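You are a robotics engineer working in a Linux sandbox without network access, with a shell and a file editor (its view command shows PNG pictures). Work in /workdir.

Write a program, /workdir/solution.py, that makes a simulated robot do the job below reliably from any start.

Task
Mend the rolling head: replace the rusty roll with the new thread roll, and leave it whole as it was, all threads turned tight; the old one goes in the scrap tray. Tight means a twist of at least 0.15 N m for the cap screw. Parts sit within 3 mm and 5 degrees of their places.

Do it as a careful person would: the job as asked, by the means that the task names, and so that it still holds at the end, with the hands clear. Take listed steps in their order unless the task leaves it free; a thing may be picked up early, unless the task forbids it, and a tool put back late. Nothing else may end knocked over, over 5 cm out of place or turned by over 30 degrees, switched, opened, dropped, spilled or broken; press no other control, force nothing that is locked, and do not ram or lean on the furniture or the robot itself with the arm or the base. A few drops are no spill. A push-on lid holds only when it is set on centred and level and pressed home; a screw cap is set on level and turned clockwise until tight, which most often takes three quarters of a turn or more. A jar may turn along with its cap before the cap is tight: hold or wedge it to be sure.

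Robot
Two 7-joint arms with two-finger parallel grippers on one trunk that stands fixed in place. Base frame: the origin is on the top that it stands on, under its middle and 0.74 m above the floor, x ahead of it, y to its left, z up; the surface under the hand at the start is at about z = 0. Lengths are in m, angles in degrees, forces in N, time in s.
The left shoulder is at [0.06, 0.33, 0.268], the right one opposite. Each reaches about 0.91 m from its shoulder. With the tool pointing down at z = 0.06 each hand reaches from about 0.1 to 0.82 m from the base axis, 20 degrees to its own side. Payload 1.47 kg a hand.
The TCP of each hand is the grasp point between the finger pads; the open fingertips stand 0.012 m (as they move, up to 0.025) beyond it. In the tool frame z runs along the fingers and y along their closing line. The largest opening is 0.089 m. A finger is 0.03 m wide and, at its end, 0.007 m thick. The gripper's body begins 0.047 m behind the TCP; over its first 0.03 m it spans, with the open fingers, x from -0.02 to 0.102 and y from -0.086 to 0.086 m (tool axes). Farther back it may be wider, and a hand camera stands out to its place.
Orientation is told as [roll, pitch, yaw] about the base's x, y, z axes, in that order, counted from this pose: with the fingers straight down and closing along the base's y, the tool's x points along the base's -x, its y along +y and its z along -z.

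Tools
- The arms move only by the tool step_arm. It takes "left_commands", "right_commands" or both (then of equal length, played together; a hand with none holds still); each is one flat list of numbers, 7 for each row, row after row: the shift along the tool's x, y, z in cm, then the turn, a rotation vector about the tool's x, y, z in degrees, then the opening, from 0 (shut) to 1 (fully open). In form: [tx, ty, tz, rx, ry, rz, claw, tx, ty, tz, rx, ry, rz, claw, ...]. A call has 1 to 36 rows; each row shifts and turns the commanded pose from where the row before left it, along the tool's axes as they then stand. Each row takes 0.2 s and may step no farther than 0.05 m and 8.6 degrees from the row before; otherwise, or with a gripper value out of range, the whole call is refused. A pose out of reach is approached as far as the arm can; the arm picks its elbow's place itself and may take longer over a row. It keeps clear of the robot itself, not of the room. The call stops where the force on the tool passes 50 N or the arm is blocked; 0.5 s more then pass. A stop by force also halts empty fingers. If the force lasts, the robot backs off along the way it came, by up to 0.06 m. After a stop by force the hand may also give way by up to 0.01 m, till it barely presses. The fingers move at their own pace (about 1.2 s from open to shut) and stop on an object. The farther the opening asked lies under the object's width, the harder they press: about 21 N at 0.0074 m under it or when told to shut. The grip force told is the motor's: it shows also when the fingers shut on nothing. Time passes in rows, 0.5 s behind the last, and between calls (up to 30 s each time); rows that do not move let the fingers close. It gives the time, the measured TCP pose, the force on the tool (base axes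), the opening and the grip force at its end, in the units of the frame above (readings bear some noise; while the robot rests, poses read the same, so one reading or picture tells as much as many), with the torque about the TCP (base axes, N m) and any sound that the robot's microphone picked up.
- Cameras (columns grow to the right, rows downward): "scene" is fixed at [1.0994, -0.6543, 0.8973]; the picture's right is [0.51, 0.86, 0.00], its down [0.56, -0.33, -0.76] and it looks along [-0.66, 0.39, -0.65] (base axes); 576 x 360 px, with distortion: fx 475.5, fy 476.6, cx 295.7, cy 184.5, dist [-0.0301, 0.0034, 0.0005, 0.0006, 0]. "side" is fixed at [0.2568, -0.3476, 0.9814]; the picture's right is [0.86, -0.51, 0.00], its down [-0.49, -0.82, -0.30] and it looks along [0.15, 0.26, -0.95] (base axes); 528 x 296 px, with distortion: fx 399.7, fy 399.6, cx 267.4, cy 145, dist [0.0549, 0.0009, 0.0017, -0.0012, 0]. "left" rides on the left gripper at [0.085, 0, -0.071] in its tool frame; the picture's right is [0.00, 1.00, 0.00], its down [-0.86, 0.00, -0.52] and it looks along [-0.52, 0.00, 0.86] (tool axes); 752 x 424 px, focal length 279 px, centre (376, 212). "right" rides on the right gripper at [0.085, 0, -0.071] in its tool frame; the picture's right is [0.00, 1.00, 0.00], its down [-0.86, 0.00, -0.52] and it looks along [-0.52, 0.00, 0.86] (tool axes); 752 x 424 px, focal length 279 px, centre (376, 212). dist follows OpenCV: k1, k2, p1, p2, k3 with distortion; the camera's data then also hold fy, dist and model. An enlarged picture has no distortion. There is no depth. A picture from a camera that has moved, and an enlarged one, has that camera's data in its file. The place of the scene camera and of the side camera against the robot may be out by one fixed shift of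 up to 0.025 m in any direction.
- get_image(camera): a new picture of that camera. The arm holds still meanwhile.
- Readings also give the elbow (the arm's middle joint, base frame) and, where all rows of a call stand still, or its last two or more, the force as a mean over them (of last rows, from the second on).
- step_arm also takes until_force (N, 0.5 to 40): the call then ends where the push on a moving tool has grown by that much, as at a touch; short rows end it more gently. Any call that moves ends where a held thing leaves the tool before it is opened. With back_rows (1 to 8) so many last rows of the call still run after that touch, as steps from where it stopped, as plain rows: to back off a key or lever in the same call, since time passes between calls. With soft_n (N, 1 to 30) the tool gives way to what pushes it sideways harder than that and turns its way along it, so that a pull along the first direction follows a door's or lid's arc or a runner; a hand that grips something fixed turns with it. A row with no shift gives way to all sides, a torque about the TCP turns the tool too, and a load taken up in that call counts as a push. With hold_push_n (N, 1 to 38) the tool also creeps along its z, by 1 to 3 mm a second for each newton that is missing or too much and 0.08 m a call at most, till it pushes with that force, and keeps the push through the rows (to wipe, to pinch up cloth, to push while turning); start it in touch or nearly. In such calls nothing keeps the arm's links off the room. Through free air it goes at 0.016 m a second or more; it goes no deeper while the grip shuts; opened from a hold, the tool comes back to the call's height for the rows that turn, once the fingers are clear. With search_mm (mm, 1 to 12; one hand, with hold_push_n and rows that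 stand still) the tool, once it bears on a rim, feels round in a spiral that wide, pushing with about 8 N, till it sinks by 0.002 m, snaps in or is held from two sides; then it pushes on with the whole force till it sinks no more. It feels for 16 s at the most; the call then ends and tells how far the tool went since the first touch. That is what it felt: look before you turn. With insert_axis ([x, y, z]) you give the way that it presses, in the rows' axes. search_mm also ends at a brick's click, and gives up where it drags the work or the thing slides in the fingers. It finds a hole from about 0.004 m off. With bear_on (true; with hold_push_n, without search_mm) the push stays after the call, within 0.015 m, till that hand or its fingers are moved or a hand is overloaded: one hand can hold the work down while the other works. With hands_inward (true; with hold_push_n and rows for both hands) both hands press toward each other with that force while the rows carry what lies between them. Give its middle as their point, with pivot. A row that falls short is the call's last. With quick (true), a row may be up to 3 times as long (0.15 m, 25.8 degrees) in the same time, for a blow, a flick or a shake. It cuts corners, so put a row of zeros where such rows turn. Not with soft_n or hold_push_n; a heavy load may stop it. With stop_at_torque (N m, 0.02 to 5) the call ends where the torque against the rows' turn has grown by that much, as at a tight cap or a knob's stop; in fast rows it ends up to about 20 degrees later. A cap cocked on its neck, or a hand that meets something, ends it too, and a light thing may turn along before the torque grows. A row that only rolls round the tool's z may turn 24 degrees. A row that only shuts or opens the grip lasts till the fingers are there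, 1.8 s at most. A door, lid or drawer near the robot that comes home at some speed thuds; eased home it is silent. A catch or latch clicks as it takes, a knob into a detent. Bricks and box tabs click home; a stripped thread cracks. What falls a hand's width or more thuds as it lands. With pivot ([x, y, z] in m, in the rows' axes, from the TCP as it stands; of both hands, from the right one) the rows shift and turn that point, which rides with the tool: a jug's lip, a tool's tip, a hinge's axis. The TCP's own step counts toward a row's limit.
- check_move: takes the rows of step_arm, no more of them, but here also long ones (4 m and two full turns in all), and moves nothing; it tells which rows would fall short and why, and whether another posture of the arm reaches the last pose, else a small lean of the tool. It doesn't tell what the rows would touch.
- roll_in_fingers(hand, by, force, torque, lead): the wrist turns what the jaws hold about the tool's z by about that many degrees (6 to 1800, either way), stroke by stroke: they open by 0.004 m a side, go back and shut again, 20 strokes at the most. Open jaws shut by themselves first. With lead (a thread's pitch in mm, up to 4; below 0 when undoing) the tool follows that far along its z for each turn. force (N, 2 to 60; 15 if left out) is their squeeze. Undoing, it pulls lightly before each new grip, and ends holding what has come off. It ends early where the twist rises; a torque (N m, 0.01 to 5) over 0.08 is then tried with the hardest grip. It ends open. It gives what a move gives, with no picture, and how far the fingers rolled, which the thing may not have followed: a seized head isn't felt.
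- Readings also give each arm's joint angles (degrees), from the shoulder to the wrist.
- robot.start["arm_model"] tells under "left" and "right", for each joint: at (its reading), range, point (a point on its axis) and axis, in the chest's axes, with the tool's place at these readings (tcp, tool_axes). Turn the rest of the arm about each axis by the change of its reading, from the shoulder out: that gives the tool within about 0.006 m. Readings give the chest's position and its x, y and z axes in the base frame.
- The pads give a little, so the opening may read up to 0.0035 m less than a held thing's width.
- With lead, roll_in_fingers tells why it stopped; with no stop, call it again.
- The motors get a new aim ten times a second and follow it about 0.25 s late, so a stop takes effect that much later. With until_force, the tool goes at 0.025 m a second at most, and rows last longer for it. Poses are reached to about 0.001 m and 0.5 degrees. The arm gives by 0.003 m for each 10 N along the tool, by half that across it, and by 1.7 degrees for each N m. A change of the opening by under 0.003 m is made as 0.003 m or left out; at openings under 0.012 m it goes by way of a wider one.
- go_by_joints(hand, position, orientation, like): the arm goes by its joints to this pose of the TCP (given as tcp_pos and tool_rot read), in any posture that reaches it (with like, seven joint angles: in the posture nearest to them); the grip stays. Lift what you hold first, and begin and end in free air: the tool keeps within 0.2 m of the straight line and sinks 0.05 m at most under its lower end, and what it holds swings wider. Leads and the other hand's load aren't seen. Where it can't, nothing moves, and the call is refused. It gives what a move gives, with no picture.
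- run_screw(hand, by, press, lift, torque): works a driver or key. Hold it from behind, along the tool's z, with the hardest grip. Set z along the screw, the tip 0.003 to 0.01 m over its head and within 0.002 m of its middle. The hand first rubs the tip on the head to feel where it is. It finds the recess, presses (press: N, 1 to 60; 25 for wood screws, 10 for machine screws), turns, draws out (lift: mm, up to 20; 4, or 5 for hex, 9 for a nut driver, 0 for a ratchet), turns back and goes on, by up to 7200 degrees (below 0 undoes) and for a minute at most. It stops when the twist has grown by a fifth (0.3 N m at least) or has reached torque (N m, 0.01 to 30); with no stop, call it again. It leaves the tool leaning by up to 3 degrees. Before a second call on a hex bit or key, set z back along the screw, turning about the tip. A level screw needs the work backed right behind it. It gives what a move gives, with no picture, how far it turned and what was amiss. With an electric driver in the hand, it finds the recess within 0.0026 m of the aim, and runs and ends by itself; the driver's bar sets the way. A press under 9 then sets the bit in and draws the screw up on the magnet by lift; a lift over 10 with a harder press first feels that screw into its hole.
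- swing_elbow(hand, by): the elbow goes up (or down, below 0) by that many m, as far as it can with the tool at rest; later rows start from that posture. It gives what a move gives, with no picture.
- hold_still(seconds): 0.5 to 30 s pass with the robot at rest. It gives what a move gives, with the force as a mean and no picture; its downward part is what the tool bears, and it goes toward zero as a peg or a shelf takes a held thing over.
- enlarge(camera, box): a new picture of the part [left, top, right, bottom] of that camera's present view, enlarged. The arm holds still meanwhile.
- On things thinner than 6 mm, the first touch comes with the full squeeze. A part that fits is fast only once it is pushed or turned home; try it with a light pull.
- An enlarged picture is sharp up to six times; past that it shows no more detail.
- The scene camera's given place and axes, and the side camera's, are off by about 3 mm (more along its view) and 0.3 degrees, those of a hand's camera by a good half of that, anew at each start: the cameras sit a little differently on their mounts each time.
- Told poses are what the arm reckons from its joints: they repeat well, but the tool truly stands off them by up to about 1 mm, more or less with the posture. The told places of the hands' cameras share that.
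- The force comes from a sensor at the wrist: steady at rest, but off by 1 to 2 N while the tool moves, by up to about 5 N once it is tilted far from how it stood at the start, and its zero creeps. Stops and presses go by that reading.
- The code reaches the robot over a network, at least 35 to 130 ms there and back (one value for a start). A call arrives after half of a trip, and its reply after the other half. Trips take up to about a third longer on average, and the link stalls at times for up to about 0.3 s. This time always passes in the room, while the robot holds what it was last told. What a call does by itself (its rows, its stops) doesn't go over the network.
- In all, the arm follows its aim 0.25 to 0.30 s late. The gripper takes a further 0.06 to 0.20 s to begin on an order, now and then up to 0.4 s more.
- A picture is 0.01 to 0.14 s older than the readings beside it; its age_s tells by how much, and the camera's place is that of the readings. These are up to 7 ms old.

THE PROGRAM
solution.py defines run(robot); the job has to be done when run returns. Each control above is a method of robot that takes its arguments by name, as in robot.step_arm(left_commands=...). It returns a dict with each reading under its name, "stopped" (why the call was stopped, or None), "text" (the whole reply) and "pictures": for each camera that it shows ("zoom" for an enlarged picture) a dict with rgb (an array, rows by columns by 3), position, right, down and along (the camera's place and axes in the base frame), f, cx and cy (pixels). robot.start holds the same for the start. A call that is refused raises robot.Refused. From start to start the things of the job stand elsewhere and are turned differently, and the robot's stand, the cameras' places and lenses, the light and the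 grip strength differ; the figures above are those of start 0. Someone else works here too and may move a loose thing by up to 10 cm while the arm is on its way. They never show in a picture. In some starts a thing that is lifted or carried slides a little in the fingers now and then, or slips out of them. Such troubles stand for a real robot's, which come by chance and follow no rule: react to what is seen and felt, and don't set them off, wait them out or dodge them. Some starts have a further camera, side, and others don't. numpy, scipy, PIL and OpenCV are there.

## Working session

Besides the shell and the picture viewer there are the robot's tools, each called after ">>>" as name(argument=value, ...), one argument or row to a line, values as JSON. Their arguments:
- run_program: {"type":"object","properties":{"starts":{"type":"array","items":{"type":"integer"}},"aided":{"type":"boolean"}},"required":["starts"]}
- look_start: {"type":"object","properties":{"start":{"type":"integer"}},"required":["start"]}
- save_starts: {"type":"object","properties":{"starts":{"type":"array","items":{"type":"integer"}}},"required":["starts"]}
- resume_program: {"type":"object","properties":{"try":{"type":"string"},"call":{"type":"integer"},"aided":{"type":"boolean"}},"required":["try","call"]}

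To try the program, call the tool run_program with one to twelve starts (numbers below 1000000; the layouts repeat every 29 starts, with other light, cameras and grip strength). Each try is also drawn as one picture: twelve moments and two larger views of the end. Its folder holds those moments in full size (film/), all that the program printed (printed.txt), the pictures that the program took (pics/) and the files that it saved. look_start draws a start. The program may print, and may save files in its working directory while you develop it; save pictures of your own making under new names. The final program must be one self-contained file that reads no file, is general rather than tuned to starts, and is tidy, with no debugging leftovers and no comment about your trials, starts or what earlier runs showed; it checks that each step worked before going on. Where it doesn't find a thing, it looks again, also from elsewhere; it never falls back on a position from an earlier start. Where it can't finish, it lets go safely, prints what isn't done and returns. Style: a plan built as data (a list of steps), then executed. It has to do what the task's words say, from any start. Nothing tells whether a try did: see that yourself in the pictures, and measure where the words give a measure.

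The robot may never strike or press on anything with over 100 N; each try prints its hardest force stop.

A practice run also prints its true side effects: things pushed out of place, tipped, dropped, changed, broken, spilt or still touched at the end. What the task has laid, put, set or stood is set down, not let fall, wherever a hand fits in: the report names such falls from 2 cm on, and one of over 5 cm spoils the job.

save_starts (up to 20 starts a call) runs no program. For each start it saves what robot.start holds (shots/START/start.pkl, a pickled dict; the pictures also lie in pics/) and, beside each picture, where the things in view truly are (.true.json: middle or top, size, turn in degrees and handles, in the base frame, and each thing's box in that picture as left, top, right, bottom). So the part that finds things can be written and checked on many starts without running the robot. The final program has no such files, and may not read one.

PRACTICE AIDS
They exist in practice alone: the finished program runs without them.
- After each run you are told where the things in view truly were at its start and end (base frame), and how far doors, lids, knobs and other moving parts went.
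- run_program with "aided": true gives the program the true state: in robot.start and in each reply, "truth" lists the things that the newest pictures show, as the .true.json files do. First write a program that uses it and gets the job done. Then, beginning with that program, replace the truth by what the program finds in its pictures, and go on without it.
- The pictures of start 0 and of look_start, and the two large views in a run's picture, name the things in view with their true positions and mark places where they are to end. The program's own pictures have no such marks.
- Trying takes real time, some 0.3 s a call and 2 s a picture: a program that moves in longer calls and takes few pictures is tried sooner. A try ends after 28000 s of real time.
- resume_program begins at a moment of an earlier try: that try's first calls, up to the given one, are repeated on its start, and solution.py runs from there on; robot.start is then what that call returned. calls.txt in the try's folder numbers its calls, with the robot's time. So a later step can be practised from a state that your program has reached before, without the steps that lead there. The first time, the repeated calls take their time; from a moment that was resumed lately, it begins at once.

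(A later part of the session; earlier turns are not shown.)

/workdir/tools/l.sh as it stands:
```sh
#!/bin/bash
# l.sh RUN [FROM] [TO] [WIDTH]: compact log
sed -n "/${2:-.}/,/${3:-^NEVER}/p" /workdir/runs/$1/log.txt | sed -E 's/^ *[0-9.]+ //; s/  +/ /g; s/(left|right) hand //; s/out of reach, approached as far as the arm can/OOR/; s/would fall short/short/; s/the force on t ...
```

```bash
cd /workdir; tools/l.sh 042_start241 "== put the new roll" NEVER 125 | head -48; cat > tools/stat.sh <<'E'
#!/bin/bash
# stat.sh RUNPREFIX: counts of notable events
cd /workdir/runs
for d in $1*; do echo -n "${d#*start}:"; for k in "left the tool" detour "passed its limit" "was blocked" "out of reach" "try_to_take -> False" "try_key -> False" "measure *-> False" "> drag" "spin *-> stiff"; do echo -n " $(grep -c "$k" $d/log.txt)"; done; echo " | tries: key $(grep -c '> try_key' $d/log.txt) spin $(grep -c '> spin' $d/log.txt) lower $(grep -c ' lower ' $d/log.txt) search $(grep -c '> search' $d/log.txt)"; done
E
chmod +x tools/stat.sh; echo "slip detour 50N blocked OOR takeF keyF measF drag stiff"; tools/stat.sh 042
```

```text
#208 == put the new roll on
#209 choose_grip new_roll -> (366.3,0) 
#209 ! detour [154.8 59.6 205.9] [37.8 -129.8 155.4]
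#216 sighting (_),new_roll -> [34.7 -128.9] pic33
#218 fit_standing new_roll,[34.7 -128.9 0.0],0.008 -> P([35.5 -128.2 0.0],-0.0) q0.86 pic34 true [36.0 -128.0 0.0] tilt 0 yaw
#221 feel [35.5 -128.2 26.6] miss [-0.1 0.2 -0.3] dF [ 0.1 0.1 -0.4] gap 60.0 elb -0.15
#222 grasp new_roll,366.3,0,0.06 -> True 
#223 feel [35.5 -128.2 41.6] miss [0.2 0.1 -0.4] dF [ 0.3 0. -2.9] gap 45.6 elb -0.16
#223 lift P([35.5 -128.2 0.0],0.0),366.3 -> True 
#224 measure -> True new roll [0.2 -0.0 -0.1 0.1 -0.0] q0.85 pic35 err [-0.6 0.1 0.3] tilt 0
#230 measure -> True new roll [0.2 -0.1 -0.2 0.0 -0.0] q0.77 pic36 err [-0.8 0.1 0.3] tilt 0
#232 feel [169.1 -149.8 113.8] miss [0.1 0.7 0.1] dF [-0.2 0.1 0. ] gap 45.6 elb -0.13
#233 measure -> True new roll [0.4 -0.1 -0.4 0.1 -0.0] q0.76 pic37 err [-0.2 0.1 0.3] tilt 0
#234 feel [169.3 -149.8 102.6] miss [-0.3 0.6 2.4] dF [-2. -1.7 5.9] gap 45.6 elb -0.13
#234 lower [168.9 -149.9 44.0],359.9,0.044,(0.033) -> 0.03541 
#235 feel [169.3 -149.8 111.2] miss [-0.7 0.7 0.5] dF [-0.2 -0.2 -0.2] gap 45.6 elb -0.13
#240 measure -> True new roll [0.6 -0.1 -0.6 0.5 -0.0] q0.71 pic38 err [-0.8 -0.1 0.5] tilt 0
#242 feel [168.9 -149.2 102.4] miss [-0.3 -0.1 2.3] dF [-0.1 -2. 4.5] gap 45.6 elb -0.06
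#242 lower [168.3 -149.3 44.0],359.9,0.044,(0.033) -> 0.03532 
#243 feel [168.9 -149.2 111.1] miss [-0.6 0.3 0.5] dF [ 0.1 0.2 -0.2] gap 45.6 elb -0.06
#247 measure -> True new roll [0.8 -0.0 -0.6 0.7 -0.0] q0.69 pic39 err [-1.5 0.3 0.6] tilt 1
#249 feel [169.7 -150.6 102.4] miss [-0.4 0.7 2.6] dF [-3.4 -0.7 6.3] gap 45.6 elb -0.06
#249 lower [168.9 -150.7 44.0],359.9,0.044,(0.033) -> 0.03563 
#250 feel [169.7 -150.6 110.7] miss [-0.9 0.1 -0.2] dF [ 0.1 -0.2 0. ] gap 45.6 elb -0.06
#254 measure -> True new roll [0.9 -0.0 -0.7 0.8 -0.0] q0.69 pic40 err [-1.4 -0.5 0.4] tilt 0
#256 ! step_arm stopped in row 4 (right hand): touch
#256 feel [170.3 -149.2 102.3] miss [-0.5 -0.4 3.0] dF [ 0. 0. -0.1] gap 45.6 elb -0.06
#256 lower [169.4 -149.2 44.0],359.9,0.044,(0.033) -> 0.03602 
#257 feel [169.8 -149.6 113.3] miss [0.0 1.0 0.6] dF [0. 0.2 0. ] gap 45.6 elb -0.06
#260 measure -> True new roll [0.8 -0.0 -0.7 1.2 -0.0] q0.72 pic41 err [-1.2 -0.1 0.5] tilt 1
#262 feel [168.9 -150.0 102.3] miss [0.3 0.4 2.5] dF [-3. -1.8 7. ] gap 45.6 elb -0.06
#262 lower [168.1 -150.0 44.0],359.9,0.044,(0.033) -> 0.0355 
#263 feel [168.9 -150.0 110.8] miss [-0.4 -0.2 0.1] dF [ 0. -0.1 0.1] gap 45.6 elb -0.06
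#267 measure -> True new roll [0.4 -0.0 -0.5 1.0 -0.0] q0.73 pic42 err [-0.6 -0.0 0.4] tilt 0
#269 feel [169.9 -150.3 102.5] miss [0.4 0.7 3.3] dF [-4. -1.3 8.6] gap 45.6 elb -0.06
#269 lower [169.5 -150.3 44.0],359.9,0.044,(0.033) -> 0.03629 
#270 feel [169.9 -150.3 110.2] miss [0.3 0.1 0.1] dF [-0.2 -0.1 -0.1] gap 45.6 elb -0.06
#274 measure -> True new roll [0.3 -0.0 -0.5 1.4 -0.0] q0.73 pic43 err [-1.1 0.3 0.3] tilt 0
#276 feel [169.1 -149.0 102.5] miss [0.0 0.0 2.6] dF [-2.6 -2.8 7.2] gap 45.6 elb -0.06
#276 lower [168.7 -149.1 44.0],359.9,0.044,(0.033) -> 0.03563 
#277 feel [169.1 -149.0 110.8] miss [-0.2 0.4 -0.3] dF [ 0.3 -0.1 0.1] gap 45.6 elb -0.06
#281 measure -> True new roll [0.5 0.0 -0.6 1.7 -0.0] q0.71 pic44 err [-0.9 0.0 0.6] tilt 0
#283 feel [168.9 -150.6 102.4] miss [0.3 0.8 2.9] dF [-3. -0.6 6.4] gap 45.6 elb -0.06
#283 lower [168.5 -150.5 44.0],359.9,0.044,(0.033) -> 0.03586 
#284 feel [168.9 -150.6 110.6] miss [-0.2 -0.2 0.3] dF [ 0.1 -0.1 0.1] gap 45.6 elb -0.06
#288 measure -> True new roll [0.6 -0.2 -1.0 2.1 -0.0] q0.72 pic45 err [-1.7 -0.4 1.5] tilt 1
#290 feel [170.3 -149.4 102.0] miss [-0.6 0.0 3.8] dF [-3.8 -2.6 9.1] gap 45.6 elb -0.06
#290 lower [169.6 -149.6 44.0],359.9,0.044,(0.033) -> 0.03677 
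slip detour 50N blocked OOR takeF keyF measF drag stiff
230: 0 0 0 0 0 0 0 0 0 0 | tries: key 3 spin 6 lower 6 search 2
231: 1 2 0 0 0 0 0 0 0 1 | tries: key 3 spin 6 lower 6 search 3
233: 0 0 0 0 0 0 0 0 0 0 | tries: key 3 spin 6 lower 6 search 2
234: 0 0 0 0 0 0 0 0 0 0 | tries: key 3 spin 7 lower 7 search 2
235: 1 0 0 0 0 0 0 0 0 0 | tries: key 3 spin 6 lower 5 search 3
237: 0 0 0 0 0 0 0 0 0 3 | tries: key 3 spin 6 lower 6 search 2
238: 0 0 0 0 0 0 0 0 0 1 | tries: key 3 spin 6 lower 6 search 2
239: 0 0 0 0 0 0 0 0 0 0 | tries: key 3 spin 6 lower 7 search 2
241: 0 1 0 0 0 0 0 0 0 0 | tries: key 0 spin 3 lower 14 search 2
242: 0 0 0 0 0 0 0 0 0 0 | tries: key 3 spin 6 lower 6 search 2
243: 0 0 0 0 0 0 0 0 0 1 | tries: key 3 spin 6 lower 6 search 2
245: 0 2 0 0 0 0 0 0 0 1 | tries: key 3 spin 6 lower 6 search 2
```

```bash
cd /workdir && wc -l src/*.py && cat src/g_hands.py
```

```text
   80 src/a_head.py
  209 src/b_arm.py
  186 src/c_view.py
  123 src/d_parts.py
  131 src/e_room.py
  266 src/f_fit.py
  422 src/g_hands.py
  501 src/h_job.py
 1918 total


# ---------------------------------------------------------------- finding, taking and putting

TRIES = 5
REACH = 0.72
LEANS = (-15.0, -28.0)      # a tool that leans outward reaches closer to its own base
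WRISTS = np.arange(30.0, 331.0, 15.0)


class Workbench:
    """The two arms, what they know of the table, and the handling of loose parts."""

    def __init__(self, robot):
        self.arms = [Arm(robot, side) for side in SHOULDERS]
        self.arm = self.main = self.arms[0]     # the arm at work; the one that works on the head
        self.places, self.room, self.hold = {}, None, None
        self.failed_yaws = []                   # of the grips tried since the last good one

    def use(self, arm):
        if not all(other.park() for other in self.arms if other is not arm):
            raise Trouble("an arm does not get out of the way")
        self.arm = arm

    def arms_near(self, pos):
        """Put each arm that may reach pos to work in turn, the main one first."""
        for arm in sorted(self.arms, key=lambda arm: arm is not self.main):
            if distance(pos, arm.shoulder) < REACH:
                self.use(arm)
                yield arm

    def go(self, pos, yaw, pitch=0.0, hop=False):
        """Bring the hand to pos or to the clear height above it, over the top of anything tall."""
        arm = self.arm
        if self.room and not hop and not self.room.lets_pass(arm.route(pos, yaw, pitch)[1]):
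            high = min(TALL + max(arm.hang, 0.03), LOOKOUT_HEIGHT)
            arm.move(at(arm.aim, max(high, arm.aim[2])), step=0.03)
            arm.move(self.room.off_walls(arm.aim), step=0.03)
            arm.travel(self.room.off_walls(at(pos, high)), yaw, pitch)
        went = arm.travel(pos, yaw, pitch, hop) or arm.cramped and arm.travel(pos, yaw, pitch, hop)
        if not (went or self.is_lost()):
            raise Trouble("the hand does not get to its place")

    def go_to_look(self, pos, yaw):
        """A picture from a little way off its viewpoint serves as well."""
        with suppress(Trouble):
            self.go(self.room.off_walls(pos) if self.room else pos, yaw)

    def pin(self, index, z=0.0):
        """Pin 0 is the rusty roll's."""
        head = self.places[HEAD]
        return at(head.pos[:2] + turn("z", head.yaw)[:2, :2] @ PINS[index], z)

    # Finding.

    def look_around(self, pos):
        """Four views from pos, with the camera turned all round."""
        arm, views = self.arm, []
        for wrist in arm.in_turn((45, 135, 225, 315)):
            self.go_to_look(pos, arm.heading(pos) + wrist)
            views.append(arm.look())
        if arm.table_colour is None:
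            arm.table_colour = table_colour(views)
            for view in views:
                view.table = arm.table_colour
        return views

    def look_over_table(self, out=0.36, inward=30.0):
        """Views all round from high over each arm's half of the table."""
        views = []
        for arm in sorted(self.arms, key=lambda arm: arm is not self.arm):
            self.use(arm)
            way = -inward * np.sign(arm.shoulder[1])
            views += self.look_around(at(arm.shoulder + out * unit(way), LOOKOUT_HEIGHT))
        return views

    def in_reach(self, points):
        return np.min([distance(points, arm.shoulder) for arm in self.arms], axis=0) < REACH

    def spot(self, thing, views, near=None):
        """Note where the views show the thing standing on the table, if they do."""
        allowed = self.in_reach(MAP)
        if near is not None:
            allowed &= distance(MAP, near) < 0.16
        if thing.grip:
            allowed &= distance(MAP, self.places[HEAD].pos) > 0.06
        xy = sighting(views, thing, allowed) if thing.look else None
        if xy is not None:
            self.places[thing] = Place(at(xy, 0.0), self.places[thing].yaw if thing in self.places else 0.0)
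        return xy is not None

    def twins(self, thing):
        """The middles of the parts that stay on the head and may be taken for this one."""
        return np.array([self.pin(index, z + twin.height / 2) for index in (1, 2)
                         for twin, z in ((NEW_ROLL, ROLL_SEAT), (WASHER, WASHER_SEAT))])

    def could_lie_at(self, thing, points):
        """Which of these points are in the open, and not within another part of its colour."""
        free = self.in_reach(points) & (self.room.clearance(at(points, 0.0), self.places) > 0.8 * points[..., 2])
        taken = [(middle, 0.02) for middle in self.twins(thing)]
        taken += [(place.middle(other), other.radius + 0.005) for other, place in self.places.items()
                  if other is not thing and other.body and other.body.keys() & thing.body.keys()]
        return free & np.all([np.linalg.norm(points - middle, axis=-1) > size for middle, size in taken], axis=0)

    def examine(self, thing, near):
        """Note how the thing lies with its middle near this point, if close views show it there."""
        if distance(near, self.arm.shoulder) > 0.66:
            self.use(min(self.arms, key=lambda arm: distance(near, arm.shoulder)))
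        arm, views = self.arm, []
        arm.set_gap(FULL_GAP)
        for z, back in ((0.17, 0.0), (0.33, 0.09)):
            for yaw in arm.heading(near) + np.array(arm.in_turn((60, 180, 300))):
                pos = arm.over(near[:2] - back * unit(yaw), z, 0.22, 0.62)
                if z > 0.3 or self.room.hand_clearance(pos, pointing_down(yaw), FULL_GAP, []) > 0.01:
                    self.go_to_look(pos, yaw)
                    views.append(arm.look_closely(near, thing.radius + 0.035))
            if len(views) > 2:
                break
        place, was = fit_lying(views, thing, near, self.twins(thing)), self.places[thing]
        if place and thing.period:
            place = place._replace(yaw=was.yaw + wrap(place.yaw - was.yaw, thing.period))
        elif place and place.is_level:
            place = place._replace(yaw=bearing(place.pos - self.places[HEAD].pos))
        self.places[thing] = place or was
        return bool(place)

    def follow_up(self, thing, views):
        """Find the thing by what these views suggest."""
        standing = self.spot(thing, views)
        if not thing.body:
            return standing
        points = [self.places[thing].middle(thing)] if standing else []
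        points += leads(views, thing, lambda points: self.could_lie_at(thing, points))
        return any(self.examine(thing, point) for point in points)

    def search(self, thing):
        """Find a thing anew: at its last place, then around there, then everywhere."""
        arm, place = self.arm, self.places[thing]
        found = (place.pos[2] > 0 and self.examine(thing, place.middle(thing))
                 or self.follow_up(thing, self.look_around(arm.over(place.pos, 0.33, 0.25, 0.55)))
                 or not self.hold and self.follow_up(thing, self.look_over_table()))
        self.use(arm)
        if not found:
            raise Trouble(f"the {thing.name} is nowhere to be seen")

    # Choosing how to turn the hand.

    def best_yaw(self, pos_at, yaws, gap, ignore, pitch_at=lambda yaw: 0.0, least_room=-np.inf):
        """The yaw, of these, at which the hand reaches pos_at(yaw) with the most room; or None.

        A yaw at which a grip has just failed counts as having less room.
        """
        arm = self.arm

        def room(yaw):
            room = self.room.hand_clearance(pos_at(yaw), pointing_down(yaw, pitch_at(yaw)), gap, ignore)
            return min(room, 0.03) - 0.02 * sum(abs(wrap(yaw - failed)) < 25 for failed in self.failed_yaws)

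        def cost(yaw):
            wrist = arm.wrist(pos_at(yaw), yaw)
            return 2e-5 * abs(wrist - 180) + (3e-5 if self.hold else 1e-5) * abs(wrist - arm.wrist_now()) - room(yaw)

        yaws = sorted((yaw for yaw in yaws if arm.wrist_allows(pos_at(yaw), yaw) and room(yaw) > least_room), key=cost)
        return next((yaw for yaw in yaws[:8] if arm.reaches(pos_at(yaw), yaw, pitch_at(yaw))), None)

    def yaws_at(self, thing, place):
        """The tool yaws at which the fingers fit on the thing, closing about level."""
        if thing.period:
            yaws = place.yaw + np.arange(0, 360, 60 if thing is PLATE else 180)
            askew = np.abs(place.tilt(yaws + 90))
            return yaws[askew < askew.min() + 2]
        if not place.is_level:
            return bearing(place.axis) + np.array([0, 180])
        if place.on_head and (self.is_on_pin(place) or not self.failed_yaws):
            return place.yaw + np.array([0, 180])
        return self.arm.heading(place.pos) + WRISTS

    def is_on_pin(self, place):
        return distance(place.pos, self.pin(0)) < 0.006

    @staticmethod
    def grip_pos(thing, place, yaw, pitch):
        """Where the TCP stands to take the thing; a slanting hand takes it near the pads' lower corner."""
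        grip, middle, slant = thing.grip, place.middle(thing), np.radians(abs(pitch))
        offset = grip.offset * np.cos(np.radians(3 * (yaw - place.yaw)))
        if pitch and not grip.offset:
            offset = -np.sign(pitch) * np.clip(0.015 - (middle[2] / 2 - 0.0005) / np.sin(slant), 0, 0.0105)
        to_table = (middle[2] - 0.001 - (0.015 - abs(offset)) * np.sin(slant)) / np.cos(slant)
        depth = min(thing.height / 2 - grip.tips, to_table)
        return middle + pointing_down(yaw, pitch) @ [-offset, 0, depth - fingertip(grip.width)]

    def choose_grip(self, thing):
        """Yaw and pitch for taking the thing; turns to the other arm if the main one falls short."""
        place = self.places[thing]
        ignore = [thing, HEAD] if place.on_head else [thing]

        def matching(yaw):
            return np.clip(place.tilt(yaw), PITCHES[0], 25.0) if abs(place.tilt(yaw)) < 60 else 0.0

        for least_room, arm in ((room, arm) for room in (-0.005, -np.inf) for arm in self.arms_near(place.pos)):
            ways = [(self.yaws_at(thing, place), matching)]
            if place.is_level and not thing.period:
                outward = arm.heading(place.pos) + np.array([180, 165, 195, 150, 210])
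                ways += [(outward, lambda yaw, lean=lean: lean) for lean in LEANS]
                ways = ways[np.digitize(distance(place.pos, arm.shoulder), [0.195, 0.14]):]
            for yaws, pitch_at in ways:
                yaw = self.best_yaw(lambda yaw: self.grip_pos(thing, place, yaw, pitch_at(yaw)), yaws,
                                    thing.grip.width + 0.012, ignore, pitch_at, least_room)
                if yaw is not None:
                    return yaw, pitch_at(yaw)
        raise Trouble(f"the {thing.name} is out of reach")

    # Taking.

    def set_hold(self, hold):
        self.hold, self.arm.hang = hold, hold.hang if hold else 0.0

    def is_lost(self):
        return bool(self.hold) and self.arm.gap < self.hold.thing.grip.width - 0.005

    def check_hold(self):
        """Measure how the held thing sits; if it has left the fingers, find it and give False."""
        arm, hold, thing = self.arm, self.hold, self.hold.thing
        for _ in range(2):
            if self.is_lost() or thing.edges is None or hold.measure(arm):
                break
        self.set_hold(None if self.is_lost() else hold)
        if not self.hold:
            last = self.places[thing].pos
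            self.places[thing] = Place(last if distance(arm.pos, last) < 0.04 else at(arm.pos, 0.0),
                                       yaw_and_pitch(arm.axes)[0] + hold.spin)
            self.search(thing)
        return bool(self.hold)

    def home_in(self, thing, gap):
        """Bring the open hand just above a thing that stands on the table; its yaw and pitch, or None."""
        yaw, pitch = self.choose_grip(thing)
        arm, was = self.arm, self.places[thing]
        self.go(self.grip_pos(thing, was, yaw, pitch), yaw, pitch)
        arm.set_gap(gap)
        if self.spot(thing, [arm.look()], near=was.pos):
            pos = self.places[thing].pos
            if distance(pos, was.pos) > 0.015:
                return None
            arm.move(at(self.grip_pos(thing, self.places[thing], yaw, pitch), 0.095 + 0.05 * self.is_by_head(pos)))
            place = fit_standing(arm.look_closely(at(pos, thing.height), thing.radius + 0.015), thing, pos, 0.008)
            if place:
                turned = wrap(place.yaw - was.yaw, thing.period) if thing.period else 0.0
                self.places[thing] = Place(place.pos, was.yaw + turned)
                return yaw + turned, pitch
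        self.search(thing)
        return self.choose_grip(thing)

    def is_by_head(self, pos):
        return distance(pos, self.places[HEAD].pos) < 0.1

    def grasp(self, thing, yaw, pitch, gap):
        """Lower the fingers around the thing and shut them; False if they do not get it."""
        arm, place = self.arm, self.places[thing]
        pos, axes = self.grip_pos(thing, place, yaw, pitch), pointing_down(yaw, pitch)
        start = pos - (thing.height + 0.012 + thing.radius * (1 - place.axis[2])) * axes[:, 2]
        if distance(start, arm.aim) > 0.015 or np.linalg.norm(turn_between(arm.aim_axes, axes)) > 15:
            self.go(start, yaw, pitch)
        arm.set_gap(gap)
        arm.move(start, axes)
        if arm.feel(pos, axes) or arm.pos[2] < pos[2] + 0.25 * thing.height:
            arm.set_gap(0.0)
            if abs(arm.gap - thing.grip.width) < 0.003:
                top = (place.pos + thing.height * place.axis - arm.pos) @ arm.axes
                spin = place.yaw - yaw if thing.period else 0.0
                self.set_hold(Hold(thing, np.array([*top, place.tilt(yaw) - pitch, spin])))
        return bool(self.hold)

    def lift(self, place, yaw):
        """Lift what has just been grasped at this place; False if it is stuck.

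        The plate goes up slowly: screws that rest in the mouth of their thread need time to follow.
        """
        arm, rise = self.arm, 0.015
        if place.on_head:
            rise = max(rise, self.hover(self.hold.thing, place) + 0.002)
            if 0 < abs(place.tilt(yaw)) < 20:
                arm.press(*self.hold.tool_at(place.pos + 0.0025 * UP, yaw))
                arm.press(arm.aim + at(arm.given(), 0.0))
        start = arm.aim
        arm.feel(start + rise * UP, step=0.0004 if self.hold.thing is PLATE else 0.004, limit=14.0)
        if self.is_lost() or arm.pos[2] > start[2] + rise - 0.003:
            return True
        arm.feel(start)
        return False

    @staticmethod
    def hover(thing, seat):
        """How far above a seat the thing, with any screws that hang in it, is clear of the pins."""
        return PIN_TOP + 0.006 + 0.005 * (thing is PLATE) - seat.pos[2]

    def try_to_take(self, thing, grip=None):
        """Pick the thing up, or else find out where it is now."""
        place = self.places[thing]
        gap = min(thing.grip.width + (0.007 if place.on_head or thing is PLATE else 0.014), FULL_GAP)
        if grip is None:
            standing = thing.look and place.is_level and place.pos[2] == 0
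            grip = self.home_in(thing, gap) if standing else self.choose_grip(thing)
        if grip is None:
            return False
        if self.grasp(thing, *grip, gap) and self.lift(self.places[thing], grip[0]):
            self.failed_yaws = []
            return self.check_hold()
        self.failed_yaws.append(grip[0])
        self.let_go(gap)
        self.search(thing)
        return False

    def take(self, thing):
        for _ in range(3 * TRIES):
            if self.hold or self.try_to_take(thing):
                return
            if len(self.failed_yaws) > 2 and thing is not PLATE and not self.is_on_pin(self.places[thing]):
                self.drag(thing)
        raise Trouble(f"the {thing.name} cannot be picked up")

    def drag(self, thing):
        """Set the fingertips on the top of a thing that lies badly, and draw it towards the open."""
        place = self.places[thing]
        points = place.pos + np.vstack(list(thing.body.values())) @ (place.lean @ turn("z", place.yaw)).T
        top = points[points[:, 2] > points[:, 2].max() - 0.003].mean(0) + fingertip(0.0) * UP
        ways = np.arange(0, 360, 30) if place.is_level else bearing(place.axis) + np.array([0, 180])
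        way = ways[self.room.clearance(at(top[:2] + 0.08 * unit(ways), 0.0), [thing]).argmax()]
        for arm in self.arms_near(top):
            yaw = self.best_yaw(lambda yaw: top, way + np.arange(0, 360, 90), 0.0, [thing, HEAD, PLATE])
            if yaw is not None:
                self.go(top, yaw)
                arm.set_gap(0.0)
                arm.move(top + 0.015 * UP)
                arm.feel(top - 0.008 * UP)
                arm.press(arm.aim - 0.0015 * UP)
                arm.feel(arm.aim + at(0.05 * unit(way), 0.0), limit=15.0)
                self.let_go(0.0)
                self.failed_yaws = []
                self.places[thing] = Place(at(place.pos, 0.0))
                return self.search(thing)
        raise Trouble(f"the {thing.name} is out of reach")

    def take_squarely(self, thing):
        """Have the thing upright in the main hand, setting it down and taking it anew if need be."""
        for _ in range(TRIES):
            self.take(thing)
            if self.arm is self.main and abs(self.hold.tilt) < (18 if thing is PLATE else 8):
                return
            self.set_aside()
        raise Trouble(f"the {thing.name} does not sit squarely in the fingers")

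    # Putting.

    def let_go(self, gap):
        """Open the fingers this far and draw them up clear."""
        self.arm.set_gap(gap)
        self.set_hold(None)
        self.arm.move(at(self.arm.aim, max(self.arm.aim[2], CLEAR_HEIGHT + 0.026)), step=0.015)

    def carry_to(self, place, yaws, ignore):
        """Carry the held thing to above this place; the tool's yaw, or None if it is lost or cannot get there."""
        hold, thing = self.hold, self.hold.thing
        yaw = self.best_yaw(lambda yaw: hold.tool_at(place.pos, yaw)[0], yaws, thing.grip.width + 0.008,
                            [thing, *ignore], lambda yaw: hold.pitch)
        if yaw is None:
            return None
        pos, _ = hold.tool_at(place.pos + self.hover(thing, place) * UP, yaw)
        self.go(pos, yaw, hold.pitch, hop=place.on_head and distance(pos, self.arm.aim) < 0.05)
        return yaw if self.check_hold() else None

    def lower(self, foot, yaw, hover, pauses=()):
        """Lower the held thing, slowly from the hover height on; how far short of foot it stops.

        At each pause on the way the hand gives way to what pushes the thing sideways.
        Gives None if the thing is lost.
        """
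        arm = self.arm
        pos, axes = self.hold.tool_at(foot, yaw)
        if arm.aim[2] > pos[2] + hover + 0.027:
            arm.move(pos + (hover + 0.025) * UP, axes, step=0.015)
        if arm.aim[2] > pos[2] + hover + 0.005:
            arm.feel(pos + hover * UP, axes, step=0.005)
            if not self.check_hold():
                return None
        pos, axes = self.hold.tool_at(foot, yaw)
        if np.linalg.norm(pos + hover * UP - arm.aim) > 0.0004:
            arm.move(pos + hover * UP, axes, step=0.005)
        for height in (*pauses, -0.0015):
            if not arm.feel(pos + height * UP, axes, step=0.003, limit=11.0):
                break
            pos = pos + at(arm.given(), 0.0)
        return arm.pos[2] - pos[2] if not self.is_lost() or self.check_hold() else None

    def try_to_set_down(self, pos, yaws, ignore=()):
        """Set the held thing on the table or in the tray, with the tool at one of these yaws; True if done."""
        thing = self.hold.thing
        yaw = self.carry_to(Place(pos), yaws, ignore)
        short = None if yaw is None else self.lower(pos, yaw, 0.012)
        if short is None:
            return False
        if short > 0.008:
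            self.arm.move(self.arm.aim + 0.03 * UP, step=0.01)
            return False
        self.places[thing] = Place(pos, yaw + self.hold.spin)
        self.let_go(thing.grip.width + 0.008)
        return True

    def set_aside(self, near=None, yaws_at=None):
        """Set the held thing on a free spot of the table that the main arm reaches."""
        thing, near = self.hold.thing, self.arm.pos if near is None else near
        for spot in self.room.free_spots(thing, near, {self.arm, self.main}):
            self.try_to_set_down(spot, yaws_at(spot) if yaws_at else self.arm.heading(spot) + WRISTS)
            if not self.hold:
                return
        raise Trouble(f"there is no free spot for the {thing.name}")

    def set_down_here(self):
        """Lower the held thing onto whatever is under it."""
        self.arm.feel(at(self.arm.aim, 0.0), step=0.005)
        if self.arm.push()[2] > 2.0:
            self.let_go(self.hold.thing.grip.width + 0.012)
```

```bash
cd /workdir && cat src/h_job.py
```

```text
# ---------------------------------------------------------------- the hex key

KEY_DEPTH = 0.004           # the TCP takes the handle so far under its middle
KEY_BITE = 0.0042           # how deep the key goes into a screw's socket
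SLANT = PITCHES[1]
TIGHT = 0.3                 # N m: twice the least that counts as tight
UNDO, DO_UP = 1, -1


class KeyWork(Workbench):
    """Taking the key from its holder, turning screws with it, and putting it back."""

    key_yaw = None          # how its handle stood at first

    def find_key(self):
        """The key's place in its holder; a key that has fallen is first put back there."""
        for _ in range(TRIES):
            self.use(self.main)
            above = at(self.places[HOLDER].pos, 0.18)
            yaw = self.best_yaw(lambda yaw: above, self.arm.heading(above) + WRISTS, 0.04, [KEY])
            if yaw is None:
                break
            self.go(above, yaw)
            place = fit_oblong(self.arm.look(), KEY, above)
            if place:
                self.places.pop(FALLEN_KEY, None)
                self.places[KEY] = self.places[HOLDER] = place
                return place
            if self.key_yaw is None:
                self.search(KEY)
                self.places[HOLDER] = self.places[KEY]
            else:
                self.restore_key()
        raise Trouble("the hex key is not to be had from its holder")

    def take_key(self):
        arm = self.main
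        for _ in range(TRIES):
            place = self.find_key()
            pos = at(place.pos, HOLDER_FLOOR + KEY_LENGTH - KEY_DEPTH)
            yaw = self.best_yaw(lambda yaw: pos, place.yaw + np.array([0, 180]), 0.04, [KEY])
            if yaw is None:
                break
            self.go(at(pos, 0.18), yaw)
            arm.set_gap(0.04)
            place = fit_oblong(arm.look(), KEY, place.pos) or place
            pos, yaw = at(place.pos, pos[2]), yaw + wrap(place.yaw - yaw, 180)
            self.key_yaw = yaw if self.key_yaw is None else self.key_yaw
            arm.move(pos + 0.05 * UP, pointing_down(yaw))
            arm.feel(pos, step=0.005)
            if arm.pos[2] < pos[2] + 0.012:
                arm.set_gap(0.0)
            if abs(arm.gap - KEY.grip.width) < 0.004:
                self.set_hold(KeyHold(KEY, np.array([0, 0, arm.pos[2] - HOLDER_FLOOR - KEY_LENGTH, 0, 0])))
                arm.feel(arm.aim + (HOLDER_TOP + 0.005) * UP, step=0.005, limit=14.0)
                if self.still_has_key():
                    return
            self.let_go(0.04)
        raise Trouble("the hex key cannot be picked up")

    def still_has_key(self):
        if self.is_lost():
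            self.set_hold(None)
            self.places[FALLEN_KEY] = Place(at(self.arm.pos, 0.0))
        return bool(self.hold)

    def measure_key(self):
        """Measure how the key sits, with bare table behind its tip; False if that fails."""
        arm, height = self.arm, 0.24
        sight = self.hold.pose(self.hold.values)[0] - arm.camera_at
        behind = arm.camera_at[0] + sight[0] * (height - arm.camera_at[2]) / sight[2]
        for spot in self.room.free_spots(WASHER, arm.pos, [arm]):
            yaw = arm.heading(spot) + np.clip(arm.wrist_now(), 60, 300)
            pos = at(spot[:2] + behind * unit(yaw), height)
            if not arm.reaches(pos, yaw):
                continue
            self.go(pos, yaw)
            if not self.still_has_key():
                break
            if self.hold.measure(arm):
                self.set_hold(self.hold)
                return True
        return False

    def holster(self, yaws):
        """Stand the held key in its holder, with the tool at one of these yaws, unless it is lost."""
        arm, hold, hole = self.arm, self.hold, self.places[HOLDER].pos
        for attempt in range(2 * TRIES):
            self.measure_key()
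            if not self.hold:
                return
            yaw = self.best_yaw(lambda yaw: hold.tool_at(at(hole, HOLDER_FLOOR), yaw)[0], yaws,
                                hold.thing.grip.width, [KEY, FALLEN_KEY, HOLDER], lambda yaw: hold.pitch)
            if yaw is None:
                break
            above, axes = hold.tool_at(at(hole, HOLDER_TOP + 0.028), yaw)
            self.go(above, yaw, hold.pitch)
            arm.move(above, axes)
            seen = fit_standing(arm.look_closely(at(hole, HOLDER_TOP), 0.025), HOLDER, hole, 0.008)
            nudge = at(0.002 * np.sqrt(attempt) * unit(yaw + 137 * (attempt - 1)), 0.0)
            pos, _ = hold.tool_at(at(seen.pos if seen else hole, HOLDER_FLOOR) + nudge, yaw)
            arm.move(at(pos, above[2] - 0.005))
            arm.feel(pos - 0.002 * UP, limit=10.0)
            if not self.still_has_key() or arm.pos[2] < pos[2] + 0.028:
                self.let_go(hold.thing.grip.width + 0.022)
                return
            arm.move(arm.aim + 0.03 * UP, step=0.01)
        raise Trouble("the hex key does not go back into its holder")

    def put_key_back(self):
        for _ in range(TRIES):
            if self.hold:
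                self.holster([self.key_yaw])
            if abs(wrap(self.find_key().yaw - self.key_yaw, 180)) < 15:
                return
            self.take_key()
        raise Trouble("the hex key does not stand in its holder as it did")

    # A fallen key.

    def restore_key(self):
        """Pick the fallen key up with a slanting hand, so that it can be stood in its holder."""
        self.places.setdefault(FALLEN_KEY, Place(self.places[HOLDER].pos))
        self.search(FALLEN_KEY)
        for _ in range(2 * TRIES):
            place = self.places[FALLEN_KEY]
            self.use(self.main)
            if place.axis[2] < 0.5:
                self.drag(FALLEN_KEY)
            elif not (self.suits_slant(place) and self.arm.reaches(self.slant_pos(place), place.yaw, SLANT)):
                self.lay_key_anew()
            elif self.try_to_take(FALLEN_KEY, (place.yaw, SLANT)):
                handle = self.hold.pose(self.hold.values)[0] / 2 + self.hold.values[:3] / 2
                self.set_hold(EndHold(FALLEN_KEY, np.array([*handle, 90 + self.hold.tilt, 0.0])))
                self.holster(self.arm.heading(self.places[HOLDER].pos) + WRISTS)
                return
        raise Trouble("the fallen hex key cannot be picked up")

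    def slant_pos(self, place):
        return self.grip_pos(FALLEN_KEY, place, place.yaw, SLANT)

    def suits_slant(self, place):
        """Does a key at this place lie flat, point away from the main arm, and leave it room?"""
        room = self.room.hand_clearance(self.slant_pos(place), pointing_down(place.yaw, SLANT),
                                        FULL_GAP, [FALLEN_KEY])
        return (place.is_level and room > 0.025 and len(self.failed_yaws) < 2
                and 0.46 < distance(place.pos, self.main.shoulder) < 0.66
                and abs(self.main.wrist(place.pos, place.yaw) - 180) < 50)

    def lay_key_anew(self):
        def yaws_at(spot):
            places = [Place(spot, self.main.heading(spot) + wrist) for wrist in (145, 180, 215)]
            return [place.yaw - self.hold.spin for place in places if self.suits_slant(place)]

        if self.try_to_take(FALLEN_KEY):
            self.set_aside(self.main.over(self.arm.pos, 0.0, 0.55, 0.55), yaws_at)
            if not self.examine(FALLEN_KEY, self.places[FALLEN_KEY].middle(FALLEN_KEY)):
                self.search(FALLEN_KEY)

    # Turning screws.

    def ready_key(self):
        """Have the key squarely in the fingers, and know just how it sits."""
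        for _ in range(TRIES):
            if not self.hold:
                self.take_key()
            if self.measure_key() and self.hold.values[2] < 0.016 and abs(self.hold.tilt) < 6:
                return
            if self.hold:
                self.holster([self.key_yaw])
        raise Trouble("the hex key does not sit squarely in the fingers")

    def try_key(self, index, way, nudge):
        """Set the key on a screw and turn it under a light push; True if that did its work."""
        arm, hold, screw = self.arm, self.hold, self.pin(index, SCREW_TOP)
        yaw = arm.heading(screw) + 180 - 75 * way
        screw = screw + at(nudge * unit(yaw), 0.0)

        def pose(angle, depth=KEY_BITE):
            return hold.tool_at(screw - depth * UP, yaw + way * angle)

        def twist():
            return -way * arm.torque_about(screw)

        self.go(pose(0)[0], yaw, hold.pitch)
        arm.move(*pose(0, -0.028))
        done = self.still_has_key() and arm.feel(*pose(0, -0.003)) and self.still_has_key()
        if done:
            arm.press(*pose(0))
            stiffens = not arm.play([(*pose(angle), 0.0) for angle in np.arange(4, 145, 4)],
                                    stop_at_torque=0.8 if way == UNDO else 0.2)
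            angle = way * wrap(yaw_and_pitch(arm.axes)[0] - yaw)
            for _ in range(10 if stiffens and way == DO_UP else 0):
                if twist() < TIGHT:
                    angle += 3
                    arm.press(*pose(angle))
            done = twist() >= TIGHT if way == DO_UP else not stiffens and arm.push()[2] < 5.0
            arm.press(*pose(angle - 6))
        arm.feel(arm.aim + 0.02 * UP, step=0.005, limit=14.0)
        self.still_has_key()
        return done

    def turn_with_key(self, index, way):
        for attempt in range(2 * TRIES):
            if attempt or not self.hold:
                self.ready_key()
            if self.try_key(index, way, 0.0012 * (0, 0, 0, 1, -1, 2, -2)[attempt % 7]):
                return
        raise Trouble("the key does not turn the screw")


# ---------------------------------------------------------------- the job

PINCH_GAP, PINCH_TIPS, PINCH_OFFSET, PINCH_SWING = 0.0175, 0.0862, 0.0095, 62.0
STIFF = 0.08                # N m: a screw that resists so much is not running freely
SCREWS = range(3)
ASIDE = -60.0               # the plate, swung so far about pin 1, fits on pins 1 and 2 alone


class Job(KeyWork):
    """The steps of the plan."""

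    def seat(self, thing, swung=0.0):
        """A part's place in the head; the plate may be swung about pin 1."""
        head, pivot = self.places[HEAD], self.pin(1, PLATE_SEAT)
        if thing is PLATE:
            return Place(pivot + turn("z", swung) @ (at(head.pos, PLATE_SEAT) - pivot), head.yaw + swung)
        return Place(self.pin(0, WASHER_SEAT if thing is WASHER else ROLL_SEAT), head.yaw)

    # Looking.

    def survey(self):
        views, things = [], (HEAD, KEY, TRAY, NEW_ROLL)
        for out, inward in ((0.36, 30.0), (0.3, 0.0), (0.45, 50.0)):
            views += self.look_over_table(out, inward)
            missing = next((thing for thing in things if not self.spot(thing, views)), None)
            self.room = Room(views, self.places)
            if not missing:
                break
        else:
            raise Trouble(f"the {missing.name} is nowhere to be seen")
        self.places[HOLDER] = self.places[KEY]
        self.main = min(self.arms, key=lambda arm: max(
            abs(distance(self.places[thing].pos, arm.shoulder) - 0.41) + margin
            for thing, margin in ((HEAD, 0.06), (KEY, 0.0))))

    def measure_head(self):
        """Place the head, and the camera on its hand, from close views at four turns of the wrist."""
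        self.use(self.main)
        arm = self.arm
        arm.set_gap(FULL_GAP)
        for _ in range(3):
            pos, views, tool_axes = self.places[HEAD].pos, [], []
            for wrist in arm.in_turn((60, 140, 220, 300)):
                self.go(pos, arm.heading(pos) + wrist)
                views.append(arm.look_closely(at(pos, PLATE_SEAT + 0.014), 0.05))
                tool_axes.append(arm.axes)
            fit = fit_head(views, tool_axes, pos)
            if fit:
                break
            self.search(HEAD)
        else:
            raise Trouble("the head's front plate cannot be made out")
        head, shift = fit
        arm.camera_at = arm.camera_at + shift
        for view, axes in zip(views, tool_axes):
            view.eye = view.eye + axes @ shift
        self.places[HEAD] = head._replace(yaw=rustiest_side(views, head))
        self.places.update({thing: self.seat(thing) for thing in (RUSTY_ROLL, WASHER, PLATE)})

    def rise(self, edges, seat):
        """How far a part of the head stands above its seat; infinite if no view shows it there."""
        arm, pos = self.arm, self.places[HEAD].pos
        for wrist in (np.clip(arm.wrist_now(), *WRIST_RANGE), 120, 240):
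            self.go(pos, arm.heading(pos) + wrist)
            rise = fit_rise(arm.look_closely(at(pos, PLATE_SEAT), 0.06), edges, seat)
            if rise is not None:
                return rise
        return np.inf

    def looks_seated(self, thing):
        self.arm.set_gap(FULL_GAP)
        return self.rise(thing.edges, self.seat(thing)) < 0.002

    def is_on(self, thing, seat):
        """Was the thing last seen on this seat?"""
        pos = self.places[thing].pos
        return not self.hold and distance(pos, seat.pos) < 0.004 and abs(pos[2] - seat.pos[2] + 0.001) < 0.0028

    def screw_rise(self, index):
        rise = self.rise(screw_edges(PINS[index]), self.seat(PLATE))
        if rise == np.inf:
            raise Trouble("a cap screw is missing from its hole")
        return rise

    # Screws, by the fingers.

    def spin(self, index, way, travel):
        """Turn a screw about this far along its thread.  Tells the end: "free", "stiff" or "turning".

        The pads hold the head near their edge so that they swing clear of the plate's boss.
        """
        arm, screw, outward = self.arm, self.pin(index), self.places[HEAD].yaw + 120 * index
        yaw = min(outward, outward + 180, key=lambda yaw: abs(arm.wrist(screw, yaw) - 180))
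        ajar, lead = PINCH_GAP / FULL_GAP, 0.0004 if way == UNDO else -0.001

        def pose(swing, lift=0.0):
            pos = screw[:2] + PINCH_OFFSET * unit(outward + swing)
            return at(pos, PINCH_TIPS + fingertip(SCREW_WIDTH) + lift), pointing_down(yaw + swing)

        def swing_open(end):
            return [(arm.aim, arm.aim_axes, ajar), *[(*pose(a), ajar) for a in np.linspace(swing, end, 7)[1:]]]

        self.go(pose(0)[0], yaw)
        arm.set_gap(PINCH_GAP)
        arm.move(*pose(0, 0.02))
        if not arm.feel(*pose(0)):
            self.let_go(PINCH_GAP)
            raise Trouble("the fingers do not get down beside the screw")
        swing, end, stiff = 0.0, "turning", 0
        needed = travel / (THREAD_PITCH * 2 * PINCH_SWING / 360)
        for stroke in range(1, round(needed) + 7):
            back, swing = swing_open(-way * PINCH_SWING), way * PINCH_SWING
            forth = [(*pose(swing * (2 * share - 1), lead * share), 0.0) for share in np.linspace(0, 1, 7)]
            if not arm.play([*back, back[-1], *forth], quick=True):
                break
            arm.aim = (arm.aim + arm.pos - arm.given()) / 2
            screw = screw + 0.3 * arm.given()
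            stiff = stiff + 1 if -way * arm.torque_about(screw) > STIFF else 0
            if stiff == 2:
                end = "stiff"
                break
            if way == UNDO and stroke >= needed and not stiff and self.comes_free():
                end = "free"
                break
        arm.press(arm.aim - lead * UP)
        arm.play(swing_open(0.0), quick=True)
        self.let_go(PINCH_GAP)
        return end

    def comes_free(self):
        """Does the pinched screw follow a light pull?  It is lowered again either way."""
        arm = self.arm
        start, before = arm.aim, arm.push()[2]
        arm.press(start + 0.002 * UP)
        pull = min(before, 0.0) - arm.push()[2]
        arm.press(start)
        return pull < 2.0 and before > -2.0

    def undo_screw(self, index):
        rise = 0.0
        for _ in range(TRIES):
            end = self.spin(index, UNDO, max(THREAD_LENGTH - rise, THREAD_PITCH))
            rise = self.screw_rise(index)
            if end == "free" and rise > THREAD_LENGTH - 0.0015:
                return
            if rise < 0.001:
                self.turn_with_key(index, UNDO)
                self.put_key_back()
        raise Trouble("the screw does not come out")

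    def spin_in_screw(self, index):
        rise = self.screw_rise(index)
        for _ in range(TRIES):
            end = self.spin(index, DO_UP, THREAD_LENGTH if rise > 0.006 else rise)
            rise = self.screw_rise(index)
            if rise < 0.001:
                return
            if end == "stiff":
                self.spin(index, UNDO, max(THREAD_LENGTH - rise, THREAD_PITCH))
                rise = THREAD_LENGTH
        raise Trouble("the screw does not run in")

    def tighten_screw(self, index):
        self.turn_with_key(index, DO_UP)

    # Parts.

    def lift_plate(self):
        """Take the plate, with the loose screws in it; if it stays fast, a screw needs more turns."""
        for _ in range(3):
            if any(self.try_to_take(PLATE) or not self.is_on(PLATE, self.seat(PLATE)) for _ in range(2)):
                return
            for index in SCREWS:
                self.spin(index, UNDO, THREAD_PITCH)
        raise Trouble("the front plate does not come off")

    def lay_aside(self, thing):
        for _ in range(TRIES):
            self.take(thing)
            self.set_aside(self.pin(0) + at(0.12 * unit(self.places[HEAD].yaw), 0.0))
            if not self.places[thing].on_head:
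                return
        raise Trouble(f"the {thing.name} does not get off the head")

    def find_tray(self):
        """The tray's place and the way of its long sides, as seen from above it."""
        arm = self.arm
        for _ in range(TRIES):
            pos = self.places[TRAY].pos

            def above(yaw):
                return at(pos[:2] + 0.02 * unit(yaw), 0.21)

            yaw = self.best_yaw(above, arm.heading(pos) + WRISTS, 0.05, [])
            if yaw is None:
                break
            self.go(above(yaw), yaw)
            place = fit_oblong(arm.look(), TRAY, pos)
            if place:
                self.places[TRAY] = place
                return place
            self.search(TRAY)
        raise Trouble("the scrap tray cannot be reached")

    def scrap(self, thing):
        for _ in range(TRIES):
            self.take_squarely(thing)
            tray = self.find_tray()
            yaws = tray.yaw + np.array([90, 270])
            if self.check_hold() and self.try_to_set_down(at(tray.pos, TRAY_FLOOR), yaws, [TRAY]):
                self.search(thing)
            middle = self.places[thing].middle(thing)
            if not self.hold and middle[2] < 0.035 and distance(middle, self.find_tray().pos) < 0.04:
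                return
        raise Trouble(f"the {thing.name} does not get into the tray")

    def put_on(self, thing, swung=0.0):
        """Fetch a part and slide it onto its pin, or its pins."""
        seat = self.seat(thing, swung)
        for attempt in range(2 * TRIES):
            self.take_squarely(thing)
            yaws = seat.yaw - self.hold.spin + np.arange(0, 360, thing.period or 180)
            if thing is PLATE and self.arm.wrist_allows(seat.pos, yaws[0]):
                yaws = yaws[:1]
            yaw = self.carry_to(seat, yaws, [HEAD, PLATE, WASHER])
            nudge = at(0.0008 * min(attempt, 1) * unit(137 * attempt), 0.0)
            hover, entered = self.hover(thing, seat), PIN_TOP - 0.005 - seat.pos[2]
            short = None if yaw is None else self.lower(seat.pos + nudge, yaw, hover, [entered])
            if short is not None and short > 0.002:
                self.arm.feel(self.arm.aim + (hover - short) * UP, limit=14.0)
            elif short is not None:
                self.places[thing] = Place(seat.pos, yaw + self.hold.spin)
                self.let_go(thing.grip.width + 0.007)
                if swung or not self.looks_seated(thing):
                    self.search(thing)
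            if self.is_on(thing, seat):
                return
        raise Trouble(f"the {thing.name} does not go onto its seat")

    # The end.

    def inspect(self):
        if not (self.looks_seated(PLATE) and all(self.screw_rise(index) < 0.001 for index in SCREWS)):
            raise Trouble("the plate or a screw is not home")

    def clear_hands(self):
        if not self.arm.park():
            raise Trouble("the arm does not draw back")

    def leave_safely(self):
        """After a failure: put down what is held, in the best way that is left, and draw back."""
        ways = [self.put_key_back] if self.hold and self.hold.thing is KEY else []
        for way in ways + [self.set_aside, self.set_down_here]:
            with suppress(Trouble, self.arm.robot.Refused):
                if self.hold:
                    way()
        self.arm.park()


PLAN = [
    ("find the things on the table", Job.survey),
    ("measure the head", Job.measure_head),
    *[(f"undo cap screw {i + 1}", Job.undo_screw, i) for i in SCREWS],
    ("lift the front plate off", Job.lift_plate),
    ("rest the front plate on the other two pins", Job.put_on, PLATE, ASIDE),
    ("lay the washer aside", Job.lay_aside, WASHER),
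    ("put the rusty roll in the scrap tray", Job.scrap, RUSTY_ROLL),
    ("put the new roll on", Job.put_on, NEW_ROLL),
    ("put the washer on", Job.put_on, WASHER),
    ("put the front plate on", Job.put_on, PLATE),
    *[(f"spin cap screw {i + 1} in", Job.spin_in_screw, i) for i in SCREWS],
    *[(f"tighten cap screw {i + 1}", Job.tighten_screw, i) for i in SCREWS],
    ("put the hex key back", Job.put_key_back),
    ("inspect the head", Job.inspect),
    ("draw the hand back", Job.clear_hands),
]


def run(robot):
    job = Job(robot)
    for number, (_, action, *arguments) in enumerate(PLAN):
        try:
            action(job, *arguments)
        except (Trouble, robot.Refused) as trouble:
            print(f"Stopped: {trouble}.  Not done: " + "; ".join(step[0] for step in PLAN[number:]) + ".")
            job.leave_safely()
            return
    print("The rolling head is mended.")
```

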